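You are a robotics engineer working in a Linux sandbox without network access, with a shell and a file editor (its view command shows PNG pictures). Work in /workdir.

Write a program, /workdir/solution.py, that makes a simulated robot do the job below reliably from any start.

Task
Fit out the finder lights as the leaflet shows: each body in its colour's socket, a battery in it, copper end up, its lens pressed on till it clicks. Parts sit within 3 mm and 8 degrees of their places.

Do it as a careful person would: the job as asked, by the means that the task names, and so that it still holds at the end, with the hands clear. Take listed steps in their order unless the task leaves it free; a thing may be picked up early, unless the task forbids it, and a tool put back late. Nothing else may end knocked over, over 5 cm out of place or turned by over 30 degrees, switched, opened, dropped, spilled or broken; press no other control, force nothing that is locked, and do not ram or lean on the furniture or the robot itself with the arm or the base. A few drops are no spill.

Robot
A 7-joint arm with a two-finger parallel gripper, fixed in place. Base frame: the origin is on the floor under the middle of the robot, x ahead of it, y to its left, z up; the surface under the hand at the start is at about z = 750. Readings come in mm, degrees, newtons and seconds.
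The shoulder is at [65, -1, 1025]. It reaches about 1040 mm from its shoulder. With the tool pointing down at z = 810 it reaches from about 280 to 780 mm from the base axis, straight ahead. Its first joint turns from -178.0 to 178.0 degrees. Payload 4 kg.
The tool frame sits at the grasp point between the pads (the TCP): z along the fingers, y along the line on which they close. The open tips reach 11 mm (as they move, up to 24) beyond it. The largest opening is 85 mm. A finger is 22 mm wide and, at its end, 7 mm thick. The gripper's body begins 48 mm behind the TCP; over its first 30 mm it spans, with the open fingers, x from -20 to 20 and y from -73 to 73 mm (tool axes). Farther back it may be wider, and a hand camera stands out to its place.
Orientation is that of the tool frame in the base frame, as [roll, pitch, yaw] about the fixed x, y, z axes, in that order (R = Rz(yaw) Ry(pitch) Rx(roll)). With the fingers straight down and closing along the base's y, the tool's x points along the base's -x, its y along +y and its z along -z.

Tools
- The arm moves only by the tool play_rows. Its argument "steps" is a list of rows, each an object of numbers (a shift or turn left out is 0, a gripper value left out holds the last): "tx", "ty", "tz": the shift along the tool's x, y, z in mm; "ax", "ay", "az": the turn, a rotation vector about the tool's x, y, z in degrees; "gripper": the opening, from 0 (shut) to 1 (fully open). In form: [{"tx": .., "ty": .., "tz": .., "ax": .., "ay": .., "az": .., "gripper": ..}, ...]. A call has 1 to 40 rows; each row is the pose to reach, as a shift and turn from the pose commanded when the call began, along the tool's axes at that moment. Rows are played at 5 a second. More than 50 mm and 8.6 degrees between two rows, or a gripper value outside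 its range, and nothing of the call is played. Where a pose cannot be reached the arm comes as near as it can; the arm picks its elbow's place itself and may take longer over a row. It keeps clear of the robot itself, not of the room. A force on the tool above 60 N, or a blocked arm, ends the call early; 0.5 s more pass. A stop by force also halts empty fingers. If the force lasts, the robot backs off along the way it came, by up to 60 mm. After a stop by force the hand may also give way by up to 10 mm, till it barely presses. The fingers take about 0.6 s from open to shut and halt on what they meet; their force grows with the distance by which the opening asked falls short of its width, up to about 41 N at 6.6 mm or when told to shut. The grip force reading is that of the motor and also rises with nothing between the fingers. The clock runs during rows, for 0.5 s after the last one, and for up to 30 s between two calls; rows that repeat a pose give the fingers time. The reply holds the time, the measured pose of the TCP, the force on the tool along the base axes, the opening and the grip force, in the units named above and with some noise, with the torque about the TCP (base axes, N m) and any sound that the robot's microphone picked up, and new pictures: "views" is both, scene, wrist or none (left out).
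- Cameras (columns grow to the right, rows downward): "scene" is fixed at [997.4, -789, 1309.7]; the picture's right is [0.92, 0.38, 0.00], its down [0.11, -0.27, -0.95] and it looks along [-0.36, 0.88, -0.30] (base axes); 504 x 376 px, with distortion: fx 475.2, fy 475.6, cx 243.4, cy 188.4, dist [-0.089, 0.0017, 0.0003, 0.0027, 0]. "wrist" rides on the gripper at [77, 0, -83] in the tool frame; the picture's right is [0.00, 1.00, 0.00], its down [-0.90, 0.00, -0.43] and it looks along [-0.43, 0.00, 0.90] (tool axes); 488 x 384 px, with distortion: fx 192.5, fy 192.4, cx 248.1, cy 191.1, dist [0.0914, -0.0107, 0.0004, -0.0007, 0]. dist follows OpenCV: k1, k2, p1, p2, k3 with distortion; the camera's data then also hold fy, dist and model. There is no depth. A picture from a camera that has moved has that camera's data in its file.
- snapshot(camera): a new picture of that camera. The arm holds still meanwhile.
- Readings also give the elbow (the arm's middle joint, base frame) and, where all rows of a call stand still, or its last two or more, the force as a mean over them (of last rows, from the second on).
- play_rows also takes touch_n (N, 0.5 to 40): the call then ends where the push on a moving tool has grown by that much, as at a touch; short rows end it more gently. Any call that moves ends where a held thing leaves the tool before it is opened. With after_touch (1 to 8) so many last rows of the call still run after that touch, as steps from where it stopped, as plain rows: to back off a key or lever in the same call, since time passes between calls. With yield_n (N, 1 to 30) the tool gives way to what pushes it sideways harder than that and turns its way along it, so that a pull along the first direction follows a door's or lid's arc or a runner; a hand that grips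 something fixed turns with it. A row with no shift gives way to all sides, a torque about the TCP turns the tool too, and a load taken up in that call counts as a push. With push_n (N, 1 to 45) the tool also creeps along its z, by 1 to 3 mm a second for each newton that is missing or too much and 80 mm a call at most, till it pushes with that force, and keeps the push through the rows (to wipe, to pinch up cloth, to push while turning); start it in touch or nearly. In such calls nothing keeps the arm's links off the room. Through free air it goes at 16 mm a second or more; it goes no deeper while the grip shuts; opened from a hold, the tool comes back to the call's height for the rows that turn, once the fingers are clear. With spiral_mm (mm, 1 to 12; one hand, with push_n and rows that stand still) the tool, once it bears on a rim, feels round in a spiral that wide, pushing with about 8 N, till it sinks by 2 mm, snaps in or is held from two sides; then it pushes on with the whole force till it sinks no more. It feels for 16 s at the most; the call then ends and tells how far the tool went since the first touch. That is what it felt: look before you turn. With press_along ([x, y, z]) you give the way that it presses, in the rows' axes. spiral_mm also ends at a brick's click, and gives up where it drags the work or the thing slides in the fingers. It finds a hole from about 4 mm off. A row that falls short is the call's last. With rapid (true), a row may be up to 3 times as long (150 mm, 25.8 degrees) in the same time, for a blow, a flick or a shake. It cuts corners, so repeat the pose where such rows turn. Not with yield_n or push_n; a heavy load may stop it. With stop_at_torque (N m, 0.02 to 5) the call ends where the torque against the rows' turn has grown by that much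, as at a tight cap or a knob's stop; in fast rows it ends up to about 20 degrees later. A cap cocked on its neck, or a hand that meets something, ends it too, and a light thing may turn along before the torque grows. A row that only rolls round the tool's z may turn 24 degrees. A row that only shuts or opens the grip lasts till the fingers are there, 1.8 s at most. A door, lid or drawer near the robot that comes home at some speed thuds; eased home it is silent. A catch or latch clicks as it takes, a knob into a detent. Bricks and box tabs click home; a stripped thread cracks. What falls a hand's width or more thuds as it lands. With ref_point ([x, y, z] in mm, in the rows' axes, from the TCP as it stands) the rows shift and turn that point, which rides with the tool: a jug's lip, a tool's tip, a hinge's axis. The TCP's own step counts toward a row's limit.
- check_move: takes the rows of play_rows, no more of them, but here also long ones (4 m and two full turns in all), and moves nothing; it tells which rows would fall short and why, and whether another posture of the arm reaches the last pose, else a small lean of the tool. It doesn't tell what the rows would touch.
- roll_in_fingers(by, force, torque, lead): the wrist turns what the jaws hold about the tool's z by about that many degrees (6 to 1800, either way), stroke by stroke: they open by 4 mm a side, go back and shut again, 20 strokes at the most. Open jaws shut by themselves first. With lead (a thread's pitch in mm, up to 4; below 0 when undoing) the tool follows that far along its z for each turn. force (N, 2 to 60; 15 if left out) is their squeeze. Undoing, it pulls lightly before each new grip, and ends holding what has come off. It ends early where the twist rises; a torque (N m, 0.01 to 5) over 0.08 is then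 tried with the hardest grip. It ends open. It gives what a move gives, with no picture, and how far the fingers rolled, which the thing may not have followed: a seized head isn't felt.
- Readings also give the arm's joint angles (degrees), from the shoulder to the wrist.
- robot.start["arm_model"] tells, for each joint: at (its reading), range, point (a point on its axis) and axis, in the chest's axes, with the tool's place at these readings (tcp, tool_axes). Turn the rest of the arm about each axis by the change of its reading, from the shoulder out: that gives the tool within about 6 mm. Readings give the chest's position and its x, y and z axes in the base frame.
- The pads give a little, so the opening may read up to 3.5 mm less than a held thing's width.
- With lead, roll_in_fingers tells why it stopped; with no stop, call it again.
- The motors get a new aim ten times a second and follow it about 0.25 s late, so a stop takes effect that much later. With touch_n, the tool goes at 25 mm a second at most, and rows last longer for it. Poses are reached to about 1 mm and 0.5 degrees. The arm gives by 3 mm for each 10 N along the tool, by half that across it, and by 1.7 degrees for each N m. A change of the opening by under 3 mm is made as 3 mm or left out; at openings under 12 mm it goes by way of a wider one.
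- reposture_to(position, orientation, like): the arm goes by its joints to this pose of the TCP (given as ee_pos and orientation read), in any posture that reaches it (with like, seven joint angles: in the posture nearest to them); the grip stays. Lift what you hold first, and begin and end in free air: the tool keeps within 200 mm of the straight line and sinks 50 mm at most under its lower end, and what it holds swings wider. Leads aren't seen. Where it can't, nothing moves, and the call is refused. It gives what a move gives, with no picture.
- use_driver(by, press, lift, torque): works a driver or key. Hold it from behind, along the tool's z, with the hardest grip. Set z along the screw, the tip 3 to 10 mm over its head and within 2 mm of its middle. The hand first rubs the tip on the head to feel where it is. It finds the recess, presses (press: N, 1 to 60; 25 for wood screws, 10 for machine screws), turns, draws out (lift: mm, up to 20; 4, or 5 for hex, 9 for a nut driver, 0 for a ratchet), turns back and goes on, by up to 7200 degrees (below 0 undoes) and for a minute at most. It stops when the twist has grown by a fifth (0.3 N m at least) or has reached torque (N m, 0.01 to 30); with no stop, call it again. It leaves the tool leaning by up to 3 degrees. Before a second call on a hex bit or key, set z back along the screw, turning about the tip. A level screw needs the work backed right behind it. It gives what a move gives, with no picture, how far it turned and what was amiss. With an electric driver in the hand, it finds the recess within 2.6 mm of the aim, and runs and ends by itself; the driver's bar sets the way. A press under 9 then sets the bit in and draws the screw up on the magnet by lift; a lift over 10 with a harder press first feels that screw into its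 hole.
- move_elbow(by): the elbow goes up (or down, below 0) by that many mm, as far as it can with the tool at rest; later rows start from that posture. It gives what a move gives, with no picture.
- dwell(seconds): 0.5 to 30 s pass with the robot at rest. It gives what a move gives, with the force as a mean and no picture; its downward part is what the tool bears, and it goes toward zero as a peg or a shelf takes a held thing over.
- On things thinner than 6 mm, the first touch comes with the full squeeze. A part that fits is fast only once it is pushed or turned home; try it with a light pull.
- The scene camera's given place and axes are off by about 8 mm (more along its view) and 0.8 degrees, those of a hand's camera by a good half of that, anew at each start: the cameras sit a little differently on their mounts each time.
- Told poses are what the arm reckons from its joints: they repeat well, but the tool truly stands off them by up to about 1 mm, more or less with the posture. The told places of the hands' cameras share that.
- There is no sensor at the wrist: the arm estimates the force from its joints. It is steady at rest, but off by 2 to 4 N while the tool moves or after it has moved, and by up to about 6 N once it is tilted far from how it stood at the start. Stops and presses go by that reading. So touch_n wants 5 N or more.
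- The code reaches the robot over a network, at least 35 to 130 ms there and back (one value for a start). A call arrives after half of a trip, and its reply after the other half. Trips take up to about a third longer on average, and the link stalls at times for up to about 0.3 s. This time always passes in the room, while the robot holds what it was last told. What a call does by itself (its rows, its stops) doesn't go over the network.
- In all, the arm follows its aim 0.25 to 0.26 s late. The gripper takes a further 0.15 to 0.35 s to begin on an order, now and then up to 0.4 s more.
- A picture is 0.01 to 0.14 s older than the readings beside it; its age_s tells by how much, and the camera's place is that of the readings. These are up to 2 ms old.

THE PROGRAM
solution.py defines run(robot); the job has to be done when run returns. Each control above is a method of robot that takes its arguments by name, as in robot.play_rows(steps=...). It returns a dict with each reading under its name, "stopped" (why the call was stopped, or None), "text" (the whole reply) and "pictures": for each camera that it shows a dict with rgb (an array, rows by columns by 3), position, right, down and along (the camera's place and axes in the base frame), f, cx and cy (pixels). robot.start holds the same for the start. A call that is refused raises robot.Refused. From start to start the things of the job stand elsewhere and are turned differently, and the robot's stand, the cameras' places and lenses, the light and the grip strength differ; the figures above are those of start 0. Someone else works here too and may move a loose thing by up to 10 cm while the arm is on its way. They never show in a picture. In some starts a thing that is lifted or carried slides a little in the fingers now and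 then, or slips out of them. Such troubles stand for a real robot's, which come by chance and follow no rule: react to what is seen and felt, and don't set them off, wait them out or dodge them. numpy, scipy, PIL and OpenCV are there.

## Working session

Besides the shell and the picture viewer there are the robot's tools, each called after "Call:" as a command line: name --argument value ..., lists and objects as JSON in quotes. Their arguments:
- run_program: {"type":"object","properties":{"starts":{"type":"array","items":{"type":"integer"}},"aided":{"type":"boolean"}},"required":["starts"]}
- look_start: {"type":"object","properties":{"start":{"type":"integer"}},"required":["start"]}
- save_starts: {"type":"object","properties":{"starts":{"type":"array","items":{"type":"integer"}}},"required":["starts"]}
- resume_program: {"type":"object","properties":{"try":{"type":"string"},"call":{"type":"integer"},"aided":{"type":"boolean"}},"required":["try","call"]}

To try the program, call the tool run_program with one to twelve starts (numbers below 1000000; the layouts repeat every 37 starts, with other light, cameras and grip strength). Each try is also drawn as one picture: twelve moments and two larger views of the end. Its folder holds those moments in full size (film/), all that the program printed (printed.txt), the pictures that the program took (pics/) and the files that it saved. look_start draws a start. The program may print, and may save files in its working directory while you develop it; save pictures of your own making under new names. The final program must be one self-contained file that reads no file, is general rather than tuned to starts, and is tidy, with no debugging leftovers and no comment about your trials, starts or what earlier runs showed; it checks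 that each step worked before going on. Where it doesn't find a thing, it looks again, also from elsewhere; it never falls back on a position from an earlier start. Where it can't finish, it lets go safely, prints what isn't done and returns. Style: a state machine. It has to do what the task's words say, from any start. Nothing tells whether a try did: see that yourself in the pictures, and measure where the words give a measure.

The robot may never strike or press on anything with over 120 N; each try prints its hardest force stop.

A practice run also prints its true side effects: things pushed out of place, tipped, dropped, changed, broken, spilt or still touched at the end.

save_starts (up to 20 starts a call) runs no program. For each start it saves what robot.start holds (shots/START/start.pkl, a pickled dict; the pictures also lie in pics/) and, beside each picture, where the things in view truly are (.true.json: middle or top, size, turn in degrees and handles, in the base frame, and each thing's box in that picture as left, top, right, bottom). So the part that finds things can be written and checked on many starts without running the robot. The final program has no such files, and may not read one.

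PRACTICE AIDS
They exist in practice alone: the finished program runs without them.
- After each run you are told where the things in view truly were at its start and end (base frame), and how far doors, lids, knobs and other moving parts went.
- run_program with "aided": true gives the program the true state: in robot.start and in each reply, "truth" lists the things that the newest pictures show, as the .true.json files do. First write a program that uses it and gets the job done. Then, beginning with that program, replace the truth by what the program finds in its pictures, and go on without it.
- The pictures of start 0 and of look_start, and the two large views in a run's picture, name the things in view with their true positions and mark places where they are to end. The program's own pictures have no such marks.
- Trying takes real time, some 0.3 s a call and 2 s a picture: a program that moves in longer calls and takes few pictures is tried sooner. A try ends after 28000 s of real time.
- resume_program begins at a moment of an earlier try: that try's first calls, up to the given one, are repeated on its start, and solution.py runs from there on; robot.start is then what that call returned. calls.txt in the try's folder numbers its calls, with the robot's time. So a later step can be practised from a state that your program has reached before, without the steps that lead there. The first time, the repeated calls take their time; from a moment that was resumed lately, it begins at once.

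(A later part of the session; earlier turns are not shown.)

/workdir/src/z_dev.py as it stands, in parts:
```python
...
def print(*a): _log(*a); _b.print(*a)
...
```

```bash
cd /workdir && cat src/f_job.py
```

```text
# ---------------------------------------------------------------------------- the job

class State(enum.Enum):
    FIND_DOCK = enum.auto()
    CALIBRATE = enum.auto()
    SURVEY = enum.auto()
    CHOOSE = enum.auto()
    EXAMINE = enum.auto()
    APPROACH = enum.auto()
    GRASP = enum.auto()
    ALIGN = enum.auto()
    INSERT = enum.auto()
    PRESS = enum.auto()
    VERIFY = enum.auto()
    SET_DOWN = enum.auto()
    RECOVER = enum.auto()
    INSPECT = enum.auto()
    FINISH = enum.auto()


class GiveUp(Exception):
    """The light in hand cannot be finished."""


class Job:
    """The state machine: each state is the method of its name, and returns the next state."""

    # How the tray is looked at, round by round: offset across the dock, distance, swing and lean.
    SURVEYS = ((-40, 220, 0, 10), (10, 200, 0, 30), (-60, 240, 40, 5), (-40, 340, 0, 15), (-20, 220, -40, 20))
    # Where a part is aimed after each jam, from its seat: x, y and yaw.
    PROBES = ((0, 0, 0), (0, 0, 0), (0.8, 0, 7), (-0.8, 0, -7))

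    def __init__(self, robot):
        self.robot = robot
        self.arm = Arm(robot)
        self.mount = np.zeros(6)
        self.first_view = View(robot.start["pictures"]["wrist"], self.arm.pose, self.arm.gap, self.mount)
        self.camera_in_tool = self.arm.pose.inverse() @ self.first_view.told
        self.kit = self.planner = None
        self.calibrated = False
        self.leads = []
        self.socket = None  # whose light is being worked on
        self.part = None  # the loose part that is wanted
        self.plan = None  # how it is grasped
        self.held = None  # the part in the hand, with its pose in the tool's frame
        self.jams = 0
        self.tries = collections.Counter()

    def run(self):
        state = State.FIND_DOCK
        while state is not State.FINISH:
            try:
                state = getattr(self, state.name.lower())()
            except Stopped:
                state = State.RECOVER
            except GiveUp as reason:
                state = self.give_up(str(reason))
        self.finish()

    def count_try(self, what, limit):
        """Count an attempt at something within the present step. Returns how many came before."""
        key = (what, self.socket and (self.socket.colour, self.socket.filled))
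        self.tries[key] += 1
        if self.tries[key] > limit:
            raise GiveUp(f"too many attempts to {what}")
        return self.tries[key] - 1

    def give_up(self, reason):
        if self.socket is None or self.socket.trouble:
            print("Stopping:", reason)
            return State.FINISH
        self.socket.trouble = reason
        return State.SET_DOWN if self.held else State.CHOOSE

    def resume(self):
        """The state that goes on with the job after an upset."""
        if not self.calibrated:
            return State.CALIBRATE if self.kit else State.FIND_DOCK
        if self.held:
            return State.ALIGN if self.plan.for_seat and not self.socket.trouble else State.SET_DOWN
        return State.SURVEY

    @property
    def seat(self):
        return self.kit.seated(self.socket, self.part.kind)

    @property
    def free_z(self):
        """The height at which the empty hand clears the kit."""
        return self.kit.clear_z + tip_reach(0)

    # ------------------------------------------------------------------ looking

    def look(self, tool=None):
        """Take a picture, from a pose if one is given."""
        if tool is not None:
            clear_z = self.free_z + 30 * bool(self.held) if self.kit else TABLE_Z + 120
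            self.arm.travel(tool.at_height(max(tool.p[2], clear_z)), clear_z, gap=None if self.held else 85)
        picture = self.robot.snapshot(camera="wrist")["pictures"]["wrist"]
        return View(picture, self.arm.pose, self.arm.gap, self.mount)

    def look_at(self, point, distance, swing=0, lean=10):
        """Take a picture with a point just above the fingers in it, or as nearly so as the arm reaches."""
        outward, sight = level(point - self.arm.shoulder), distance * unit(np.array([0.0, -0.15, 1.0]))
        for shift, less in itertools.product(sorted(range(-300, 150, 5), key=abs), range(0, max(lean - 10, 1), 4)):
            tool = Pose.tool((0, 0, 0), self.arm.bearing(point) + swing, lean - less)
            tool = tool.moved(point + shift * outward - (tool @ self.camera_in_tool).apply(sight))
            if self.arm.reaches(tool):
                return self.look(tool)
        return self.look()

    def look_from(self, offset, point):
        """Take a picture of a point with the camera at an offset from it, or as nearly so as the arm reaches."""
        sight, halo = self.first_view, point + box((50, 50, 0))
        swings, leans = (0, -35, 35, -70, 70, -105, 105), (15, 25, 5, 35, -5)
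        for share, swing, lean in itertools.product((1, 0.6, 0.2), swings, leans):
            tool = Pose.tool((0, 0, 0), self.arm.bearing(point) + swing, lean)
            tool = tool.moved(point + offset * [share, share, 1] - tool.apply(self.camera_in_tool.p))
            tool = tool.at_height(max(tool.p[2], self.free_z))
            pixels = sight.project((sight.tool @ tool.inverse()).apply(halo))
            if self.arm.reaches(tool) and sight.shows(pixels).all():
                return self.look(tool)
        return self.look_at(point, np.linalg.norm(offset) + 30)

    def look_round(self, point):
        """Yield pictures of a point from three sides."""
        for side in (120, -120, 0):
            yield self.look_from(turn(UP * (self.arm.bearing(point) + side)) @ [70, 0, 150], point)

    def holding(self):
        return self.arm.gap > 2 * RADIUS[self.held.kind] - 4.5

    def see_in_hand(self, view):
        """Measure how the held part sits between the fingers. Returns whether the picture shows it."""
        if not self.holding():
            raise Stopped("the part has left the hand")
        tool, held, best, best_merit = view.tool, self.held, None, -np.inf
        pads = UP * (tip_reach(view.gap) - PAD_DEPTH)
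        alike = self.kit.known(held.colour, self.kit.loose)
        for tilt, z in sorted(itertools.product((0, -9, 9, -18, 18), (0, -5, 5)), key=np.linalg.norm):
            size = np.hypot(tilt, z) / 8
            if best_merit > 0.8 - 0.15 * size:
                break
            guess = held.at(tool @ held.pose.turned([0, tilt, 0], pads).moved(z * UP))
            fit = fit_part([view], guess, IN_HAND[held.kind], tool.R, tool.apply(pads), (5, 3, 2, 1.5),
                           covers=alike, shaft=True)
            if fit.score - 0.06 * size > best_merit:
                best, best_merit = fit, fit.score - 0.06 * size
        if best.score > 0.45:
            self.held = best.at(tool.inverse() @ best.pose)
        return best.score > 0.45

    # ------------------------------------------------------------------ states: finding things

    def find_dock(self):
        """Look over the table till the dock's five labels show."""
        self.count_try("find the dock", 4)
        z = self.kit.dock.p[2] if self.calibrated else TABLE_Z + TRAY_FLOOR + DOCK_SIZE[2]
        first = float(np.clip(self.arm.bearing(self.arm.pose.p), 0, 70))
        spots = [Pose.upright(self.arm.shoulder, first + swing).at_height(z).apply([600, 0, 0])
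                 for swing in (0, -40, 40, -80, 80, -120)]
        if self.kit:
            spots.insert(0, self.kit.dock.p)
        for spot, (distance, lean) in itertools.product(spots, ((330, 10), (260, 25))):
            found = find_dock(self.look_at(spot, distance, lean=lean), z)
            if found and self.calibrated:
                self.kit.dock = found[0].at_height(z)
                return self.resume()
            if found:
                self.kit = Kit(*found)
                self.planner = Planner(self.arm, self.kit)
                return State.CALIBRATE
        raise GiveUp("the dock was not found")

    def calibrate(self):
        """Work out how the camera sits on the hand, from the dock seen from several sides."""
        self.count_try("calibrate the camera", 4)
        views, docks = [], []
        for distance, swing, lean in ((200, 0, 28), (215, 65, 8), (190, 0, -5), (215, -65, 8)):
            view = self.look_at(self.kit.dock.p, distance, swing, lean)
            found = find_dock(view, self.kit.dock.p[2])
            dock, _, score = fit_dock([view], found[0] if found else self.kit.dock, (8, 4, 2))
            if score > 0.6:
                views.append(view)
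                docks.append(dock)
        if len(views) < 3:
            return State.FIND_DOCK
        guess = Pose.upright(np.mean([dock.p for dock in docks], 0), docks[0].yaw)
        dock, mount, _ = fit_dock(views, guess, (12, 8, 4, 2, 1.5), mount=self.mount)
        views += [self.look_at(dock.apply([x, -20, 0]), 210) for x in (-170, 170)]
        dock, mount, score = fit_dock(views, dock, (6, 4, 2, 1.5), mount=mount)
        if score < 0.85:
            return State.FIND_DOCK
        self.kit.dock, self.mount, self.calibrated = dock, mount, True
        return State.SURVEY

    def survey(self):
        """Look over the whole tray: see what is in its seat, list what stands about, and note leads to the rest."""
        kit = self.kit
        across, distance, swing, lean = self.SURVEYS[self.count_try("find the part", 10) % len(self.SURVEYS)]
        views = [self.look_at(kit.dock.apply([along, across, 0]), distance, swing, lean) for along in (190, 0, -190)]
        kit.tray = kit.tray or find_tray(views, kit.dock)
        state = State.CHOOSE
        for socket in kit.waiting():
            if state is State.CHOOSE and any(kit.shows_seated(view, socket, socket.filled) for view in views):
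                socket.filled += 1
                if socket.filled == len(STEPS):
                    self.socket, state = socket, State.PRESS
        kit.take_stock(views)
        self.leads = kit.leads(views)
        return state

    def choose(self):
        """Take up the next part in the leaflet's order, once every lead is followed up."""
        kit = self.kit
        self.socket = min(kit.waiting(), key=lambda socket: socket.filled, default=None)
        if self.socket is None:
            return State.INSPECT
        self.leads = [lead for lead in self.leads if lead.name in [part.name for part in kit.missing()]]
        if self.leads:
            self.part = self.leads.pop(0)
            return State.EXAMINE
        seat = kit.seated(self.socket, STEPS[self.socket.filled])
        fitting = [part for part in kit.loose if part.name == seat.name]
        if not fitting:
            return State.SURVEY
        self.part = min(fitting, key=lambda part: (part.pose.tilt > 3, part.distance(seat)))
        return State.APPROACH if self.part.sure else State.EXAMINE

    def examine(self):
        """Look at a part from three sides to learn its posture."""
        kit, guess = self.kit, self.part
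        part = kit.measure(list(self.look_round(guess.paint.mean(0))), guess)
        kit.forget(guess)
        if part is not None:
            kit.loose.append(part)
        return State.CHOOSE

    # ------------------------------------------------------------------ states: handling a part

    def approach(self):
        """Hover over the part, and see that it is where the hand expects it."""
        self.count_try("pick up the part", 10)
        kit, part = self.kit, self.part
        self.plan = self.planner.plan(part, self.seat)
        if self.plan is None:
            self.count_try("find a way to grasp the part", 2)
            return State.SURVEY
        tool = part.pose @ self.plan.tool
        hover = tool.raised(part.cloud[:, 2].max() + 10 - tool.apply(finger_tips(self.plan.width))[:, 2].min())
        self.arm.travel(hover, self.free_z, gap=self.plan.opening)
        seen = kit.find_again(self.look(), part)
        kit.forget(part)
        if seen is None:
            return State.SURVEY
        self.part = replace(seen, sure=seen.distance(part) < 4 and angle(seen.axis, part.axis) < 10)
        kit.loose.append(self.part)
        return State.GRASP if self.part.sure else State.CHOOSE

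    def grasp(self):
        """Go down round the part and close the fingers; the opening tells whether they have it."""
        arm, tool = self.arm, self.part.pose @ self.plan.tool
        self.part.sure = False
        arm.follow([tool.at_height(arm.aim.p[2] - 4)])
        if arm.feel(tool, 9, 5) < 3:
            arm.grip(0)
            if abs(arm.gap - self.plan.width) < (4 if self.plan.for_seat else 7):
                self.kit.forget(self.part)
                self.held, self.jams = self.part.at(self.plan.tool.inverse()), 0
                return self.resume()
            arm.grip(self.plan.opening)
        arm.rise(self.free_z)
        return State.CHOOSE

    def align(self):
        """Carry the part near to its seat, and measure it and the dock in one picture."""
        self.count_try("fit the part", 14)
        arm, kit, planner, socket = self.arm, self.kit, self.planner, self.socket
        goal = planner.stand_off(planner.placing(self.seat, self.held), self.held)
        arm.travel(goal, min(goal.p[2], planner.over(arm.aim, self.held).p[2]), step=30)
        view = self.look()
        if not self.see_in_hand(view):
            return State.SET_DOWN
        covers = [part.cloud for part in kit.fitted()] + [view.tool.apply(self.held.cloud)]
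        dock, _, score = fit_dock([view], kit.dock, (4, 2, 1.5), covers)
        if score < 0.6:
            return State.FIND_DOCK
        kit.dock = dock
        if socket.filled and top_colour(view, kit.seated(socket, STEPS[socket.filled - 1])) < 0.1:
            socket.filled -= 1
            return State.SET_DOWN
        within_reach = planner.reaches(planner.placing(self.seat, self.held), self.held, spare=0)
        return State.INSERT if within_reach else State.SET_DOWN

    def insert(self):
        """Lower the part into its seat by touch, press a lens till it clicks, and let go."""
        arm, kind = self.arm, self.held.kind
        x, y, yaw = self.PROBES[self.jams]
        home = self.planner.placing(self.seat.at(self.seat.pose @ Pose.upright((x, y, 0), yaw)), self.held)
        arm.travel(home.raised(SEAT_DEPTH[kind] + (10 if kind == "lens" else 4)), arm.aim.p[2], step=20)
        clicked = False
        if kind == "lens":
            left = arm.feel(home.raised(-2), 8, 2) - 2
            clicked = arm.heard_click()
            if left < SEAT_DEPTH[kind] + 2.5 and not clicked:
                left = arm.feel(home.raised(-12), 32, 1) - 12
                clicked = arm.heard_click()
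            is_in = clicked or left < 4
        else:
            tips = self.held.pose.inverse().apply(finger_tips(arm.gap))[:, 2].min()
            is_in = arm.feel(home.raised(max(SEAT_DEPTH[kind] + 2 - tips, -2)), 8, 2) < 5
        if not self.holding():
            raise Stopped("the part has left the hand")
        if not is_in:
            self.jams += 1
            return State.ALIGN if self.jams < len(self.PROBES) else State.SET_DOWN
        arm.grip(arm.gap + 10)
        self.held = None
        self.socket.filled += 1
        return State.PRESS if kind == "lens" and not clicked else State.VERIFY

    def press(self):
        """Push a lens that has not clicked home with the tips of the closed fingers."""
        arm, dome = self.arm, self.kit.seated(self.socket, "lens").pose.apply(UP * (HEIGHT["lens"] - 11))
        tools = [Pose.tool((0, 0, 0), arm.bearing(dome), lean) for lean in range(0, 36, 5)]
        tools = [tool.moved(dome - tool.apply(UP * (tip_reach(0) + 11))) for tool in tools]
        tool = next((tool for tool in tools if arm.reaches(tool.raised(20))), tools[-1])
        arm.rise(self.free_z)
        arm.travel(tool.raised(14), self.free_z, gap=0)
        arm.feel(tool.raised(-16), 38, 1)
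        return State.VERIFY

    def verify(self):
        """Draw back and see that the part is in its seat, from other sides too if need be."""
        arm, kit, socket = self.arm, self.kit, self.socket
        arm.travel(arm.aim.at_height(self.free_z + 10).moved(-20 * level(arm.aim.R[:, 0])), self.free_z + 10)
        top = kit.seated(socket, STEPS[socket.filled - 1]).paint.mean(0)
        views = itertools.chain([self.look()], self.look_round(top))
        if any(kit.shows_seated(view, socket, socket.filled - 1) for view in views):
            return State.CHOOSE
        socket.filled -= 1
        return State.SURVEY

    def set_down(self):
        """Put the held part on a free spot of the tray, standing if the grasp allows it."""
        self.count_try("set the part down", 8)
        arm, kit = self.arm, self.kit
        arm.rise(self.planner.over(arm.aim, self.held).p[2])
        self.see_in_hand(self.look())
        place = self.planner.resting(self.held, arm.gap, self.seat)
        if place is None:
            raise GiveUp("no free spot for the part")
        arm.travel(place.raised(15), kit.clear_z + 55, step=30)
        hand = place.apply(hand_points(round(arm.gap)))[:, 2].min() - kit.floor
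        self.let_go(place.raised(-min(hand - 1, 4)))
        return State.CHOOSE

    def let_go(self, lowest):
        """Lower the held part till it touches or the tool is at a pose, open, and draw up."""
        arm = self.arm
        arm.feel(lowest, 6, 2)
        if not self.holding():
            raise Stopped("the part has left the hand")
        arm.grip(arm.gap + 10)
        self.kit.loose.append(replace(self.held, pose=arm.pose @ self.held.pose, sure=False))
        self.held = None
        arm.rise(self.free_z + 10)

    def recover(self):
        """After a move that ended early: get clear, and see whether the part is still in the hand."""
        self.count_try("get on after a stopped move", 10)
        clear_z = (self.kit.clear_z if self.kit else TABLE_Z + 70) + 55
        self.arm.rise(clear_z)
        self.arm.unwind(clear_z, 30)
        self.arm.grip(None)
        if self.held and not self.holding():
            self.held = None
        return self.resume()

    # ------------------------------------------------------------------ states: ending

    def inspect(self):
        """See that every light still stands as it was fitted."""
        self.count_try("put the lights right", 3)
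        kit = self.kit
        views = [self.look_at(kit.dock.apply([x, 0, 20]), 190, lean=lean) for x, lean in ((-55, 0), (55, 0), (0, 30))]
        undone = [socket for socket in kit.sockets
                  if socket.filled and not any(kit.shows_seated(view, socket, socket.filled - 1) for view in views)]
        for socket in undone:
            socket.filled -= 1
        return State.SURVEY if undone else State.FINISH

    def finish(self):
        """Let go of anything that is still held, take the hand away, and say how the job stands."""
        try:
            if self.held and self.holding():
                self.let_go(self.arm.aim.raised(self.kit.floor - self.arm.aim.apply(self.held.cloud)[:, 2].min() - 4))
            self.arm.rise(TABLE_Z + 190)
        except Stopped as stop:
            print("The hand could not be taken clear:", stop)
        if self.kit is None:
            print("Not done: no light is fitted out.")
            return
        undone = [socket for socket in self.kit.sockets if socket.filled < len(STEPS)]
        for socket in undone:
            print(f"Not done: the {socket.colour} light lacks its {', '.join(STEPS[socket.filled:])}. {socket.trouble}")
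        if not undone:
            print("All five lights are fitted out.")


def run(robot):
    Job(robot).run()
```

```bash
cd /workdir && python3 - <<'E'
import glob,re
from PIL import Image, ImageDraw
# find the extra calls by comparing call sequences
import difflib
def seq(s):
    return [l.split() for l in open(f'runs/017_start{s}/calls.txt')]
for s in range(200,212):
    q=seq(s); print(s,''.join('s' if r[3]=='snapshot' else '.' if r[3]=='play_rows' else '?' for r in q))
E
ls runs/017_start205/pics/*.png | xargs -n1 basename | tr '\n' ' '; echo; ls runs/017_start200/pics/*.png | xargs -n1 basename | tr '\n' ' '
```

```text
200 .s.s.s.s.s.s.s.s.s.s.s.s.s.s.s.s.s....s....s.s.s.s.s....s....s.s.s.s.s....s....s.s....s....s.s.s.s.s....s....s.s....s....s.s....s....s.s....s....s.s....s....s.s....s....s.s....s.....s.s....s.....s.s.s.s.s....s.....s.s....s.....s.s....s.....s.s.s.s.
201 ..s.s.s.s.s.s.s.s.s.s.s.s.s.s....s....s.s.s.s.s....s....s.s.s.s.s....s....s.s.s.s.s....s....s.s.s.s.s....s....s.s....s....s.s....s....s.s....s....s.s....s....s.s....s....s.s....s.....s.s....s.....s.s....s.....s.s....s.....s.s....s.....s.s.s.s.
202 .s.s.s.s.s.s.s.s.s.s.s.s.s.s....s....s.s.s.s.s....s....s.s.s.s.s....s....s.s.s.s.s....s....s.s.s.s.s....s....s.s....s....s.s....s....s.s....s....s.s....s....s.s....s....s.s....s.....s.s....s........s.s....s.....s.s....s.....s.s....s.....s.s.s.s.
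203 ..s.s.s.s.s.s.s.s.s.s.s.s.s.s.s.s.s....s....s.s.s.s.s....s....s.s.s.s.s....s....s.s....s....s.s.s.s.s....s....s.s....s....s.s....s....s.s....s....s.s....s....s.s....s....s.s....s.....s.s....s.....s.s....s.....s.s....s.....s.s....s.....s.s.s.s.
204 .s.s.s.s.s.s.s.s.s.s.s.s.s.s....s....s.s.s.s.s....s....s.s.s.s.s....s....s.s.s.s.s....s....s.s.s.s.s....s....s.s....s....s.s....s....s.s....s....s.s....s....s.s....s....s.s....s.....s.s....s.....s.s....s.....s.s....s.....s.s....s.....s.s.s.s.
205 .s.s.s.s.s.s.s.s.s.s.s.s.s.s....s....s.s.s.s.s....s....s.s.s.s.s....s....s.s.s.s.s....s....s.s.s.s.s....s....s.s....s....s.s....s....s.s....s....s.s....s....s.s.s.s.s....s....s.s....s.....s.s....s.....s.s.s.s.s....s.....s.s....s.....s.s....s.....s.s.s.s.
206 ..s.s.s.s.s.s.s.s.s.s.s.s.s.s....s....s.s.s.s.s....s....s.s.s.s.s....s....s.s.s.s.s....s....s.s.s.s.s....s....s.s....s....s.s....s....s.s....s....s.s....s....s.s....s....s.s....s.....s.s....s.....s.s....s.....s.s....s.....s.s....s.....s.s.s.s.
207 .s.s.s.s.s.s.s.s.s.s.s.s.s.s....s....s.s.s.s.s....s....s.s.s.s.s....s....s.s.s.s.s....s....s.s.s.s.s....s....s.s....s....s.s....s....s.s....s....s.s....s....s.s....s....s.s....s.....s.s....s.....s.s....s.....s.s....s.....s.s....s.....s.s.s.s.
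208 .s.s.s.s.s.s.s.s.s.s.s.s.s.s.s.s.s....s....s.s.s.s.s....s....s.s.s.s.s....s....s.s....s....s.s.s.s.s....s....s.s....s....s.s....s....s.s....s....s.s....s....s.s....s....s.s....s.....s.s....s.....s.s....s.....s.s....s.....s.s....s.....s.s.s.s.
209 .s.s.s.s.s.s.s.s.s.s.s.s.s.s....s....s.s.s.s.s....s....s.s.s.s.s....s....s.s.s.s.s....s....s.s.s.s.s....s....s.s....s....s.s....s....s.s....s....s.s....s....s.s....s....s.s....s.....s.s....s.....s.s....s.....s.s....s.....s.s....s.....s.s.s.s.
210 ..s.s.s.s.s.s.s.s.s.s.s.s.s.s....s....s.s.s.s.s....s....s.s.s.s.s....s....s.s.s.s.s....s....s.s.s.s.s....s....s.s....s....s.s....s....s.s....s....s.s....s....s.s....s....s.s....s.....s.s....s.....s.s....s.....s.s....s.....s.s....s.....s.s.s.s.
211 ..s.s.s.s.s.s.s.s.s.s.s.s.s.s....s....s.s.s.s.s....s....s.s.s.s.s....s....s.s.s.s.s....s....s.s.s.s.s....s....s.s....s....s.s....s....s.s....s....s.s....s....s.s....s....s.s....s.....s.s....s.....s.s....s.....s.s....s.....s.s....s.....s.s.s.s.
000_scene.png 000_wrist.png 002_wrist.png 005_wrist.png 007_wrist.png 010_wrist.png 012_wrist.png 015_wrist.png 017_wrist.png 019_wrist.png 022_wrist.png 024_wrist.png 027_wrist.png 029_wrist.png 031_wrist.png 034_wrist.png 040_wrist.png 046_wrist.png 049_wrist.png 051_wrist.png 053_wrist.png 056_wrist.png 062_wrist.png 068_wrist.png 070_wrist.png 073_wrist.png 075_wrist.png 078_wrist.png 084_wrist.png 090_wrist.png 092_wrist.png 095_wrist.png 097_wrist.png 100_wrist.png 106_wrist.png 112_wrist.png 114_wrist.png 116_wrist.png 118_wrist.png 121_wrist.png 127_wrist.png 132_wrist.png 135_wrist.png 140_wrist.png 146_wrist.png 148_wrist.png 154_wrist.png 159_wrist.png 161_wrist.png 167_wrist.png 173_wrist.png 175_wrist.png 180_wrist.png 186_wrist.png 188_wrist.png 190_wrist.png 192_wrist.png 195_wrist.png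 200_wrist.png 206_wrist.png 208_wrist.png 213_wrist.png 220_wrist.png 222_wrist.png 228_wrist.png 234_wrist.png 236_wrist.png 238_wrist.png 241_wrist.png 243_wrist.png 248_wrist.png 255_wrist.png 257_wrist.png 262_wrist.png 269_wrist.png 271_wrist.png 276_wrist.png 283_wrist.png 285_wrist.png 287_wrist.png 289_wrist.png 
000_scene.png 000_wrist.png 002_wrist.png 005_wrist.png 007_wrist.png 010_wrist.png 012_wrist.png 015_wrist.png 017_wrist.png 019_wrist.png 022_wrist.png 024_wrist.png 027_wrist.png 029_wrist.png 031_wrist.png 034_wrist.png 036_wrist.png 038_wrist.png 041_wrist.png 047_wrist.png 053_wrist.png 056_wrist.png 058_wrist.png 060_wrist.png 063_wrist.png 069_wrist.png 075_wrist.png 077_wrist.png 080_wrist.png 082_wrist.png 085_wrist.png 091_wrist.png 097_wrist.png 099_wrist.png 105_wrist.png 111_wrist.png 114_wrist.png 116_wrist.png 118_wrist.png 121_wrist.png 126_wrist.png 132_wrist.png 134_wrist.png 140_wrist.png 146_wrist.png 148_wrist.png 154_wrist.png 159_wrist.png 162_wrist.png 167_wrist.png 173_wrist.png 175_wrist.png 180_wrist.png 186_wrist.png 188_wrist.png 194_wrist.png 199_wrist.png 202_wrist.png 207_wrist.png 214_wrist.png 216_wrist.png 222_wrist.png 228_wrist.png 230_wrist.png 233_wrist.png 235_wrist.png 237_wrist.png 242_wrist.png 249_wrist.png 251_wrist.png 257_wrist.png 263_wrist.png 265_wrist.png 271_wrist.png 277_wrist.png 279_wrist.png 281_wrist.png 284_wrist.png 
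```

```bash
cd /workdir && cat > /tmp/sheet.py <<'E'
import glob
from PIL import Image, ImageDraw
def info(s):
    q=[l.split() for l in open(f'runs/017_start{s}/calls.txt')]
    st=''.join('s' if r[3]=='snapshot' else '.' for r in q)
    pics=sorted(glob.glob(f'runs/017_start{s}/pics/*_wrist.png'))[1:]
    return st,pics
def sheet(items,name,cols,size=(488,384),crop=None):
    rows=-(-len(items)//cols)
    im=Image.new('RGB',(cols*size[0],rows*size[1]))
    for i,(t,p) in enumerate(items):
        a=Image.open(p).convert('RGB')
        if crop: a=a.crop(crop)
        a=a.resize(size,Image.LANCZOS)
        ImageDraw.Draw(a).text((4,4),t,fill='yellow')
        im.paste(a,((i%cols)*size[0],(i//cols)*size[1]))
    im.save(name)
bat=[];end=[]
for s in range(200,212):
    st,pics=info(s)
    k=st.index('s.....s')     # align picture of the first lens
    n=st[:k].count('s')
    bat.append((f'{s}',pics[n-2]))
    end.append((f'{s}',pics[-1]))
sheet(bat,'/tmp/bat.png',4,(440,346))
sheet(end,'/tmp/end.png',4,(440,346))
P=lambda s,n:(f'{s}/{n}',f'runs/017_start{s}/pics/{n:03d}_wrist.png')
sheet([P(200,n) for n in (222,228,230,233,235,237,242,249)]+[P(205,n) for n in (186,188,190,192,195,234,236,238,241,243,248,255)],'/tmp/extra.png',5,(380,299))
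E
python3 /tmp/sheet.py
```

```text
(no output)
```

View /tmp/bat.png

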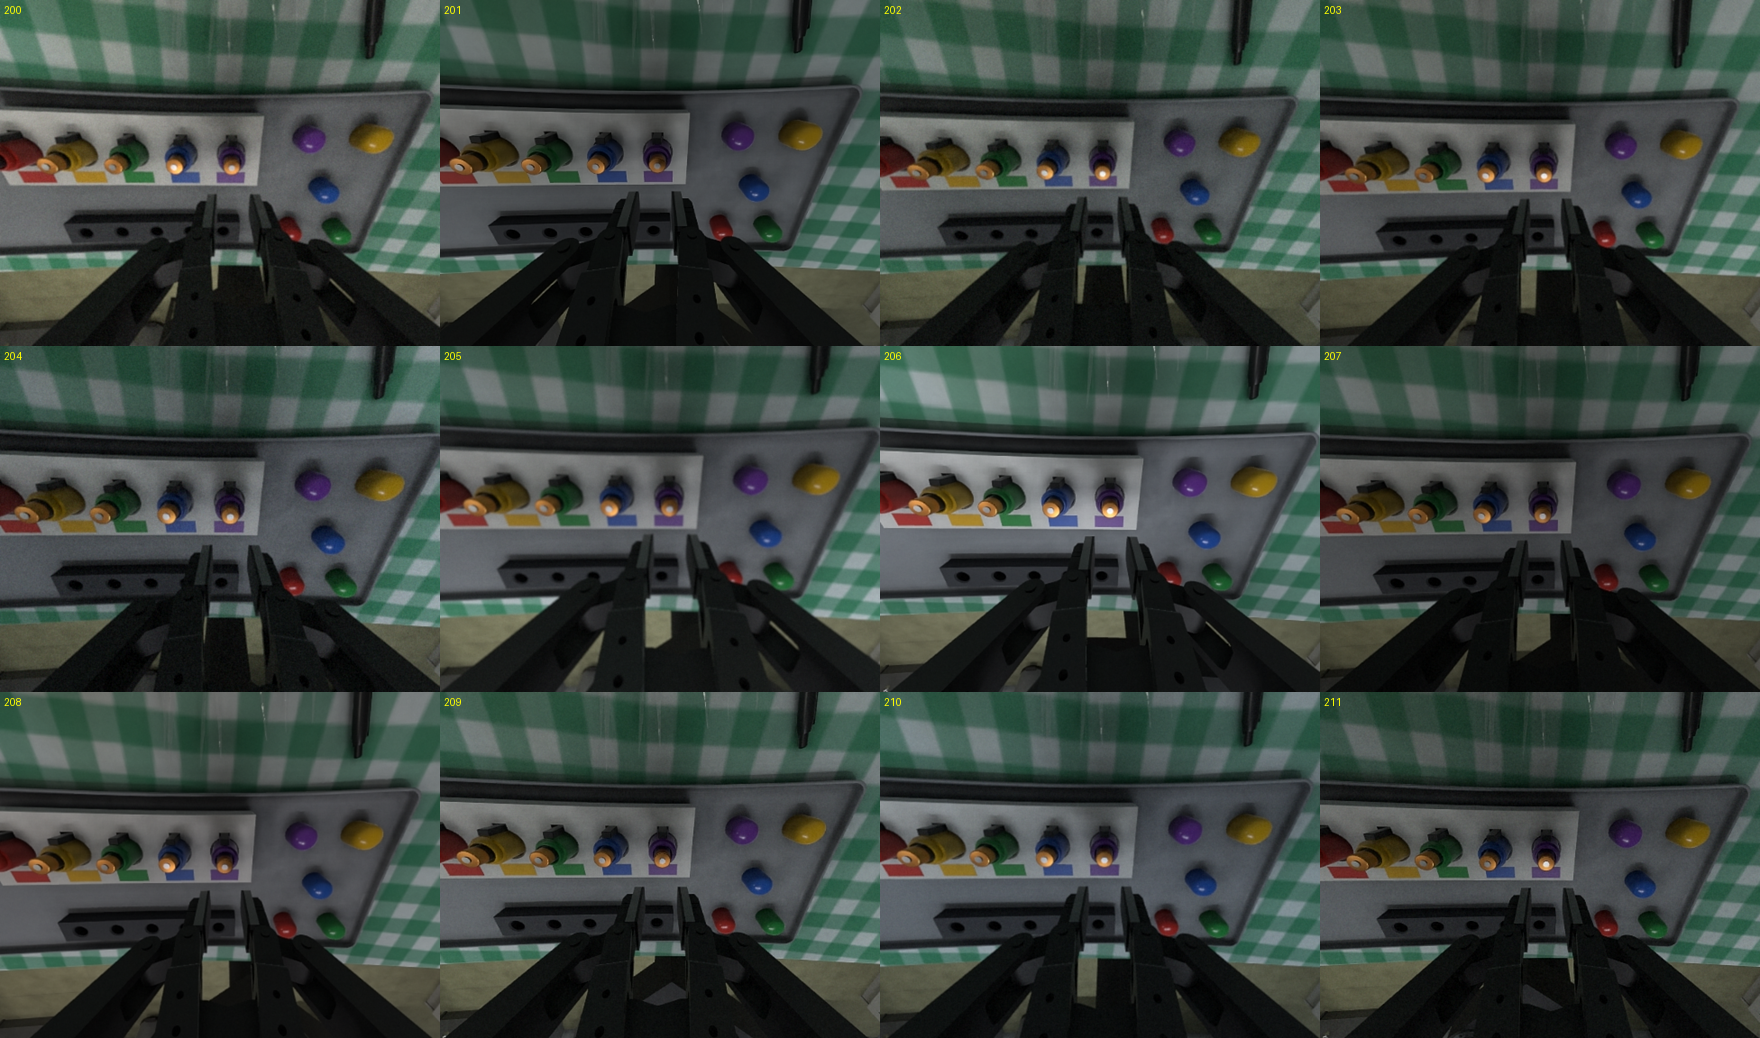

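View /tmp/end.png

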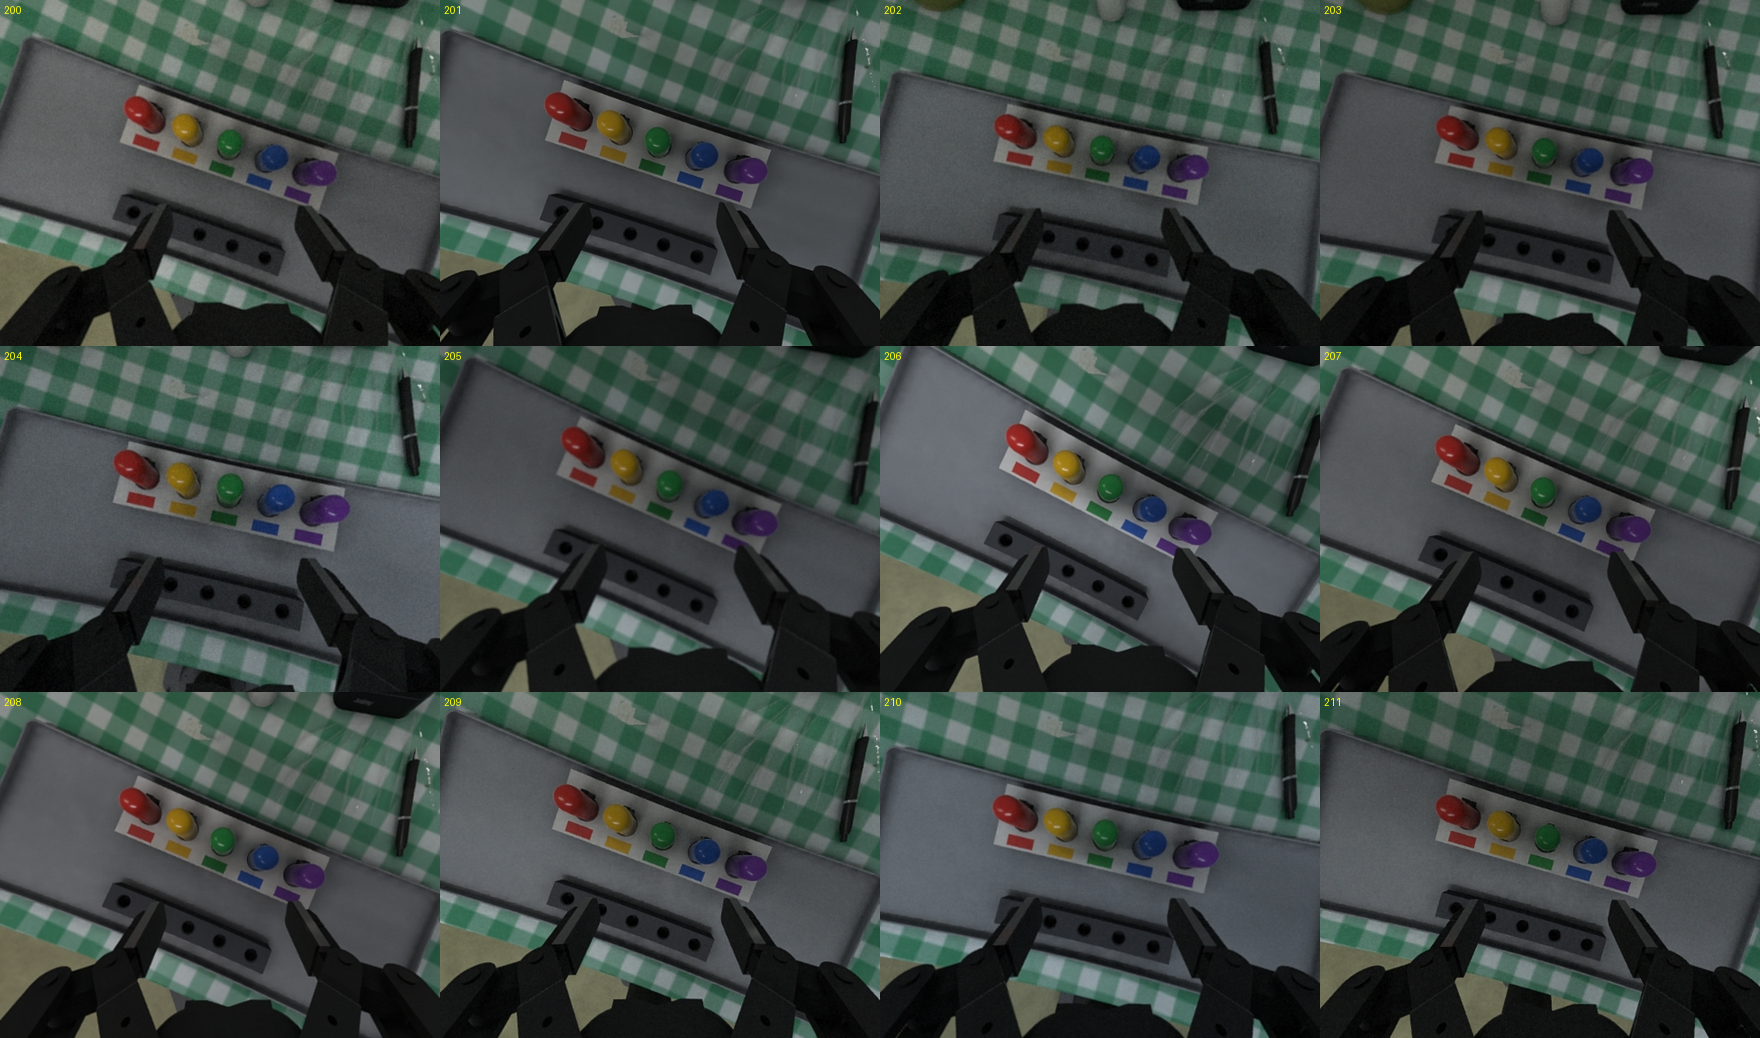

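View /tmp/extra.png

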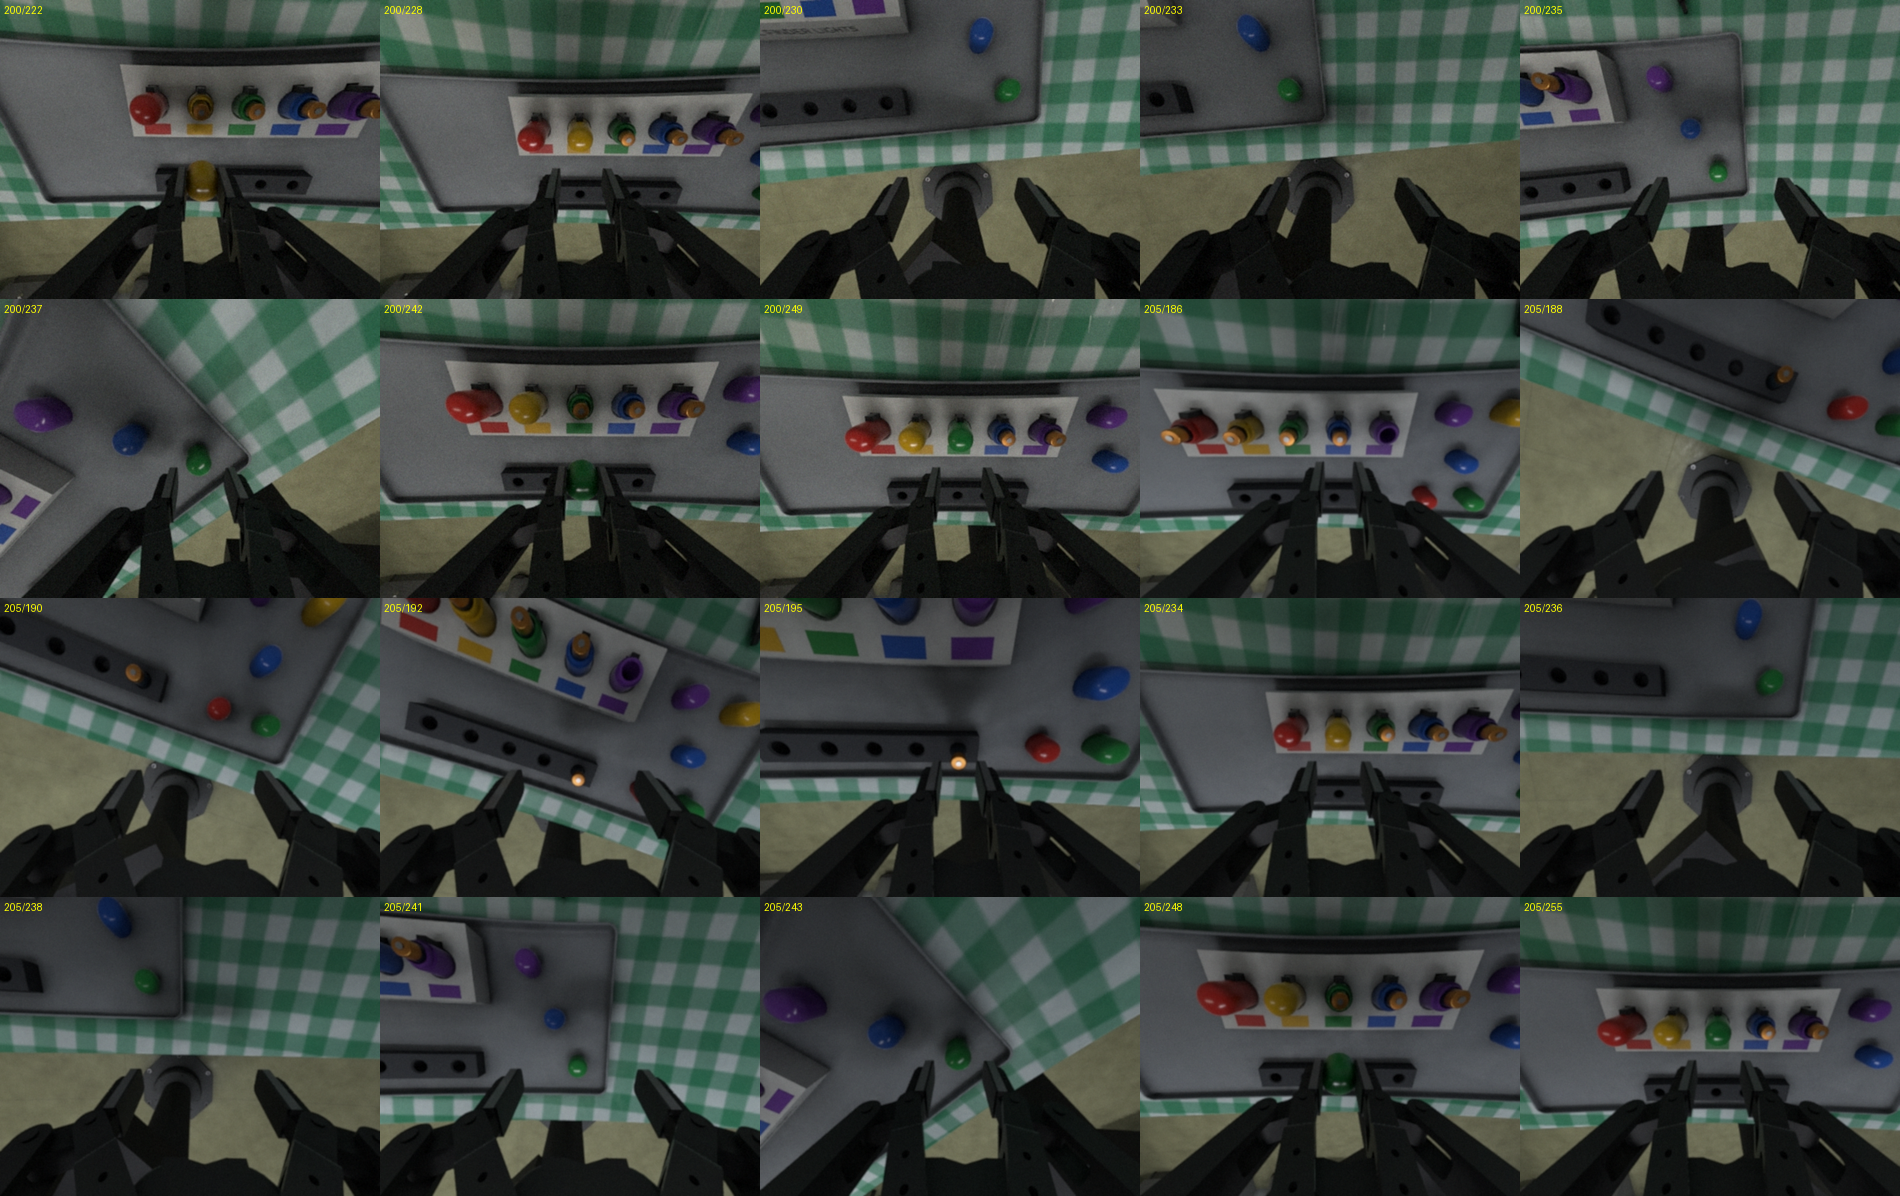

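```bash
cd /workdir && cat >> /tmp/sheet.py <<'E'
red=[]
for s in range(200,212):
    st,pics=info(s)
    k=st.index('s.....s'); n=st[:k].count('s')
    red.append((f'{s}',pics[n]))
sheet(red,'/tmp/red.png',4,(440,330),crop=(140,70,400,265))
st,pics=info(202)
k=st.index('s........s'); n=st[:k].count('s')
print(k, pics[n-1:n+4])
sheet([(p[-13:],p) for p in pics[n:n+2]+[pics[n+3]]+pics[-3:]],'/tmp/y202.png',3,(620,465),crop=(110,50,410,275))
E
python3 /tmp/sheet.py; sed -n 188,210p runs/017_start202/calls.txt; grep -n "def heard_click" -A6 solution.py; grep -n "^SEAT_DEPTH\|^HEIGHT\|^SEAT" solution.py; ls runs
```

```text
189 ['runs/017_start202/pics/216_wrist.png', 'runs/017_start202/pics/222_wrist.png', 'runs/017_start202/pics/232_wrist.png', 'runs/017_start202/pics/234_wrist.png', 'runs/017_start202/pics/239_wrist.png']
188 310.7 s play_rows
189 314.9 s play_rows
190 315.0 s snapshot
191 317.7 s play_rows
192 320.3 s play_rows
193 323.1 s play_rows
194 325.2 s play_rows
195 326.8 s play_rows
196 328.6 s play_rows
197 335.6 s play_rows
198 336.8 s play_rows
199 336.9 s snapshot
200 341.1 s play_rows
201 341.2 s snapshot
202 342.3 s play_rows
203 344.3 s play_rows
204 345.5 s play_rows
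205 349.5 s play_rows
206 349.6 s snapshot
207 352.4 s play_rows
208 355.0 s play_rows
209 357.8 s play_rows
210 359.2 s play_rows
1013:    def heard_click(self):
1014-        return any(line.startswith("heard") and ("snap" in line or "click" in line)
1015-                   for line in self.reply["text"].lower().splitlines())
1016-
1017-
1018-# ---------------------------------------------------------------------------- grasps
1019-
43:HEIGHT = {"body": 40.0, "battery": 42.0, "lens": 26.0}
49:SEAT_Z = {"body": 0.0, "battery": BORE_FLOOR, "lens": SHOULDER_Z}  # of a fitted part's foot over the body's
50:SEAT_DEPTH = {"body": SOCKET_DEPTH, "battery": HEIGHT["body"] - BORE_FLOOR, "lens": HEIGHT["body"] - SHOULDER_Z}
002_start1
004_start5
005_start5
006_start5
007_start5
008_start1
008_start10
008_start17
008_start3
008_start4
008_start5
008_start6
008_start7
009_start11
009_start12
009_start13
009_start14
009_start15
009_start16
009_start18
009_start19
009_start2
009_start35
009_start8
009_start9
010_start1
010_start10
010_start14
010_start18
010_start2
010_start21
010_start25
010_start30
010_start36
010_start5
010_start7
010_start9
011_start1
011_start10
011_start19
011_start21
011_start35
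011_start9
012_start12
012_start17
012_start5
013_start17
013_start21
013_start3
014_start100
014_start101
014_start102
014_start103
014_start104
014_start105
014_start106
014_start107
015_start17
015_start5
016_start17
017_start200
017_start201
017_start202
017_start203
017_start204
017_start205
017_start206
017_start207
017_start208
017_start209
017_start210
017_start211
```

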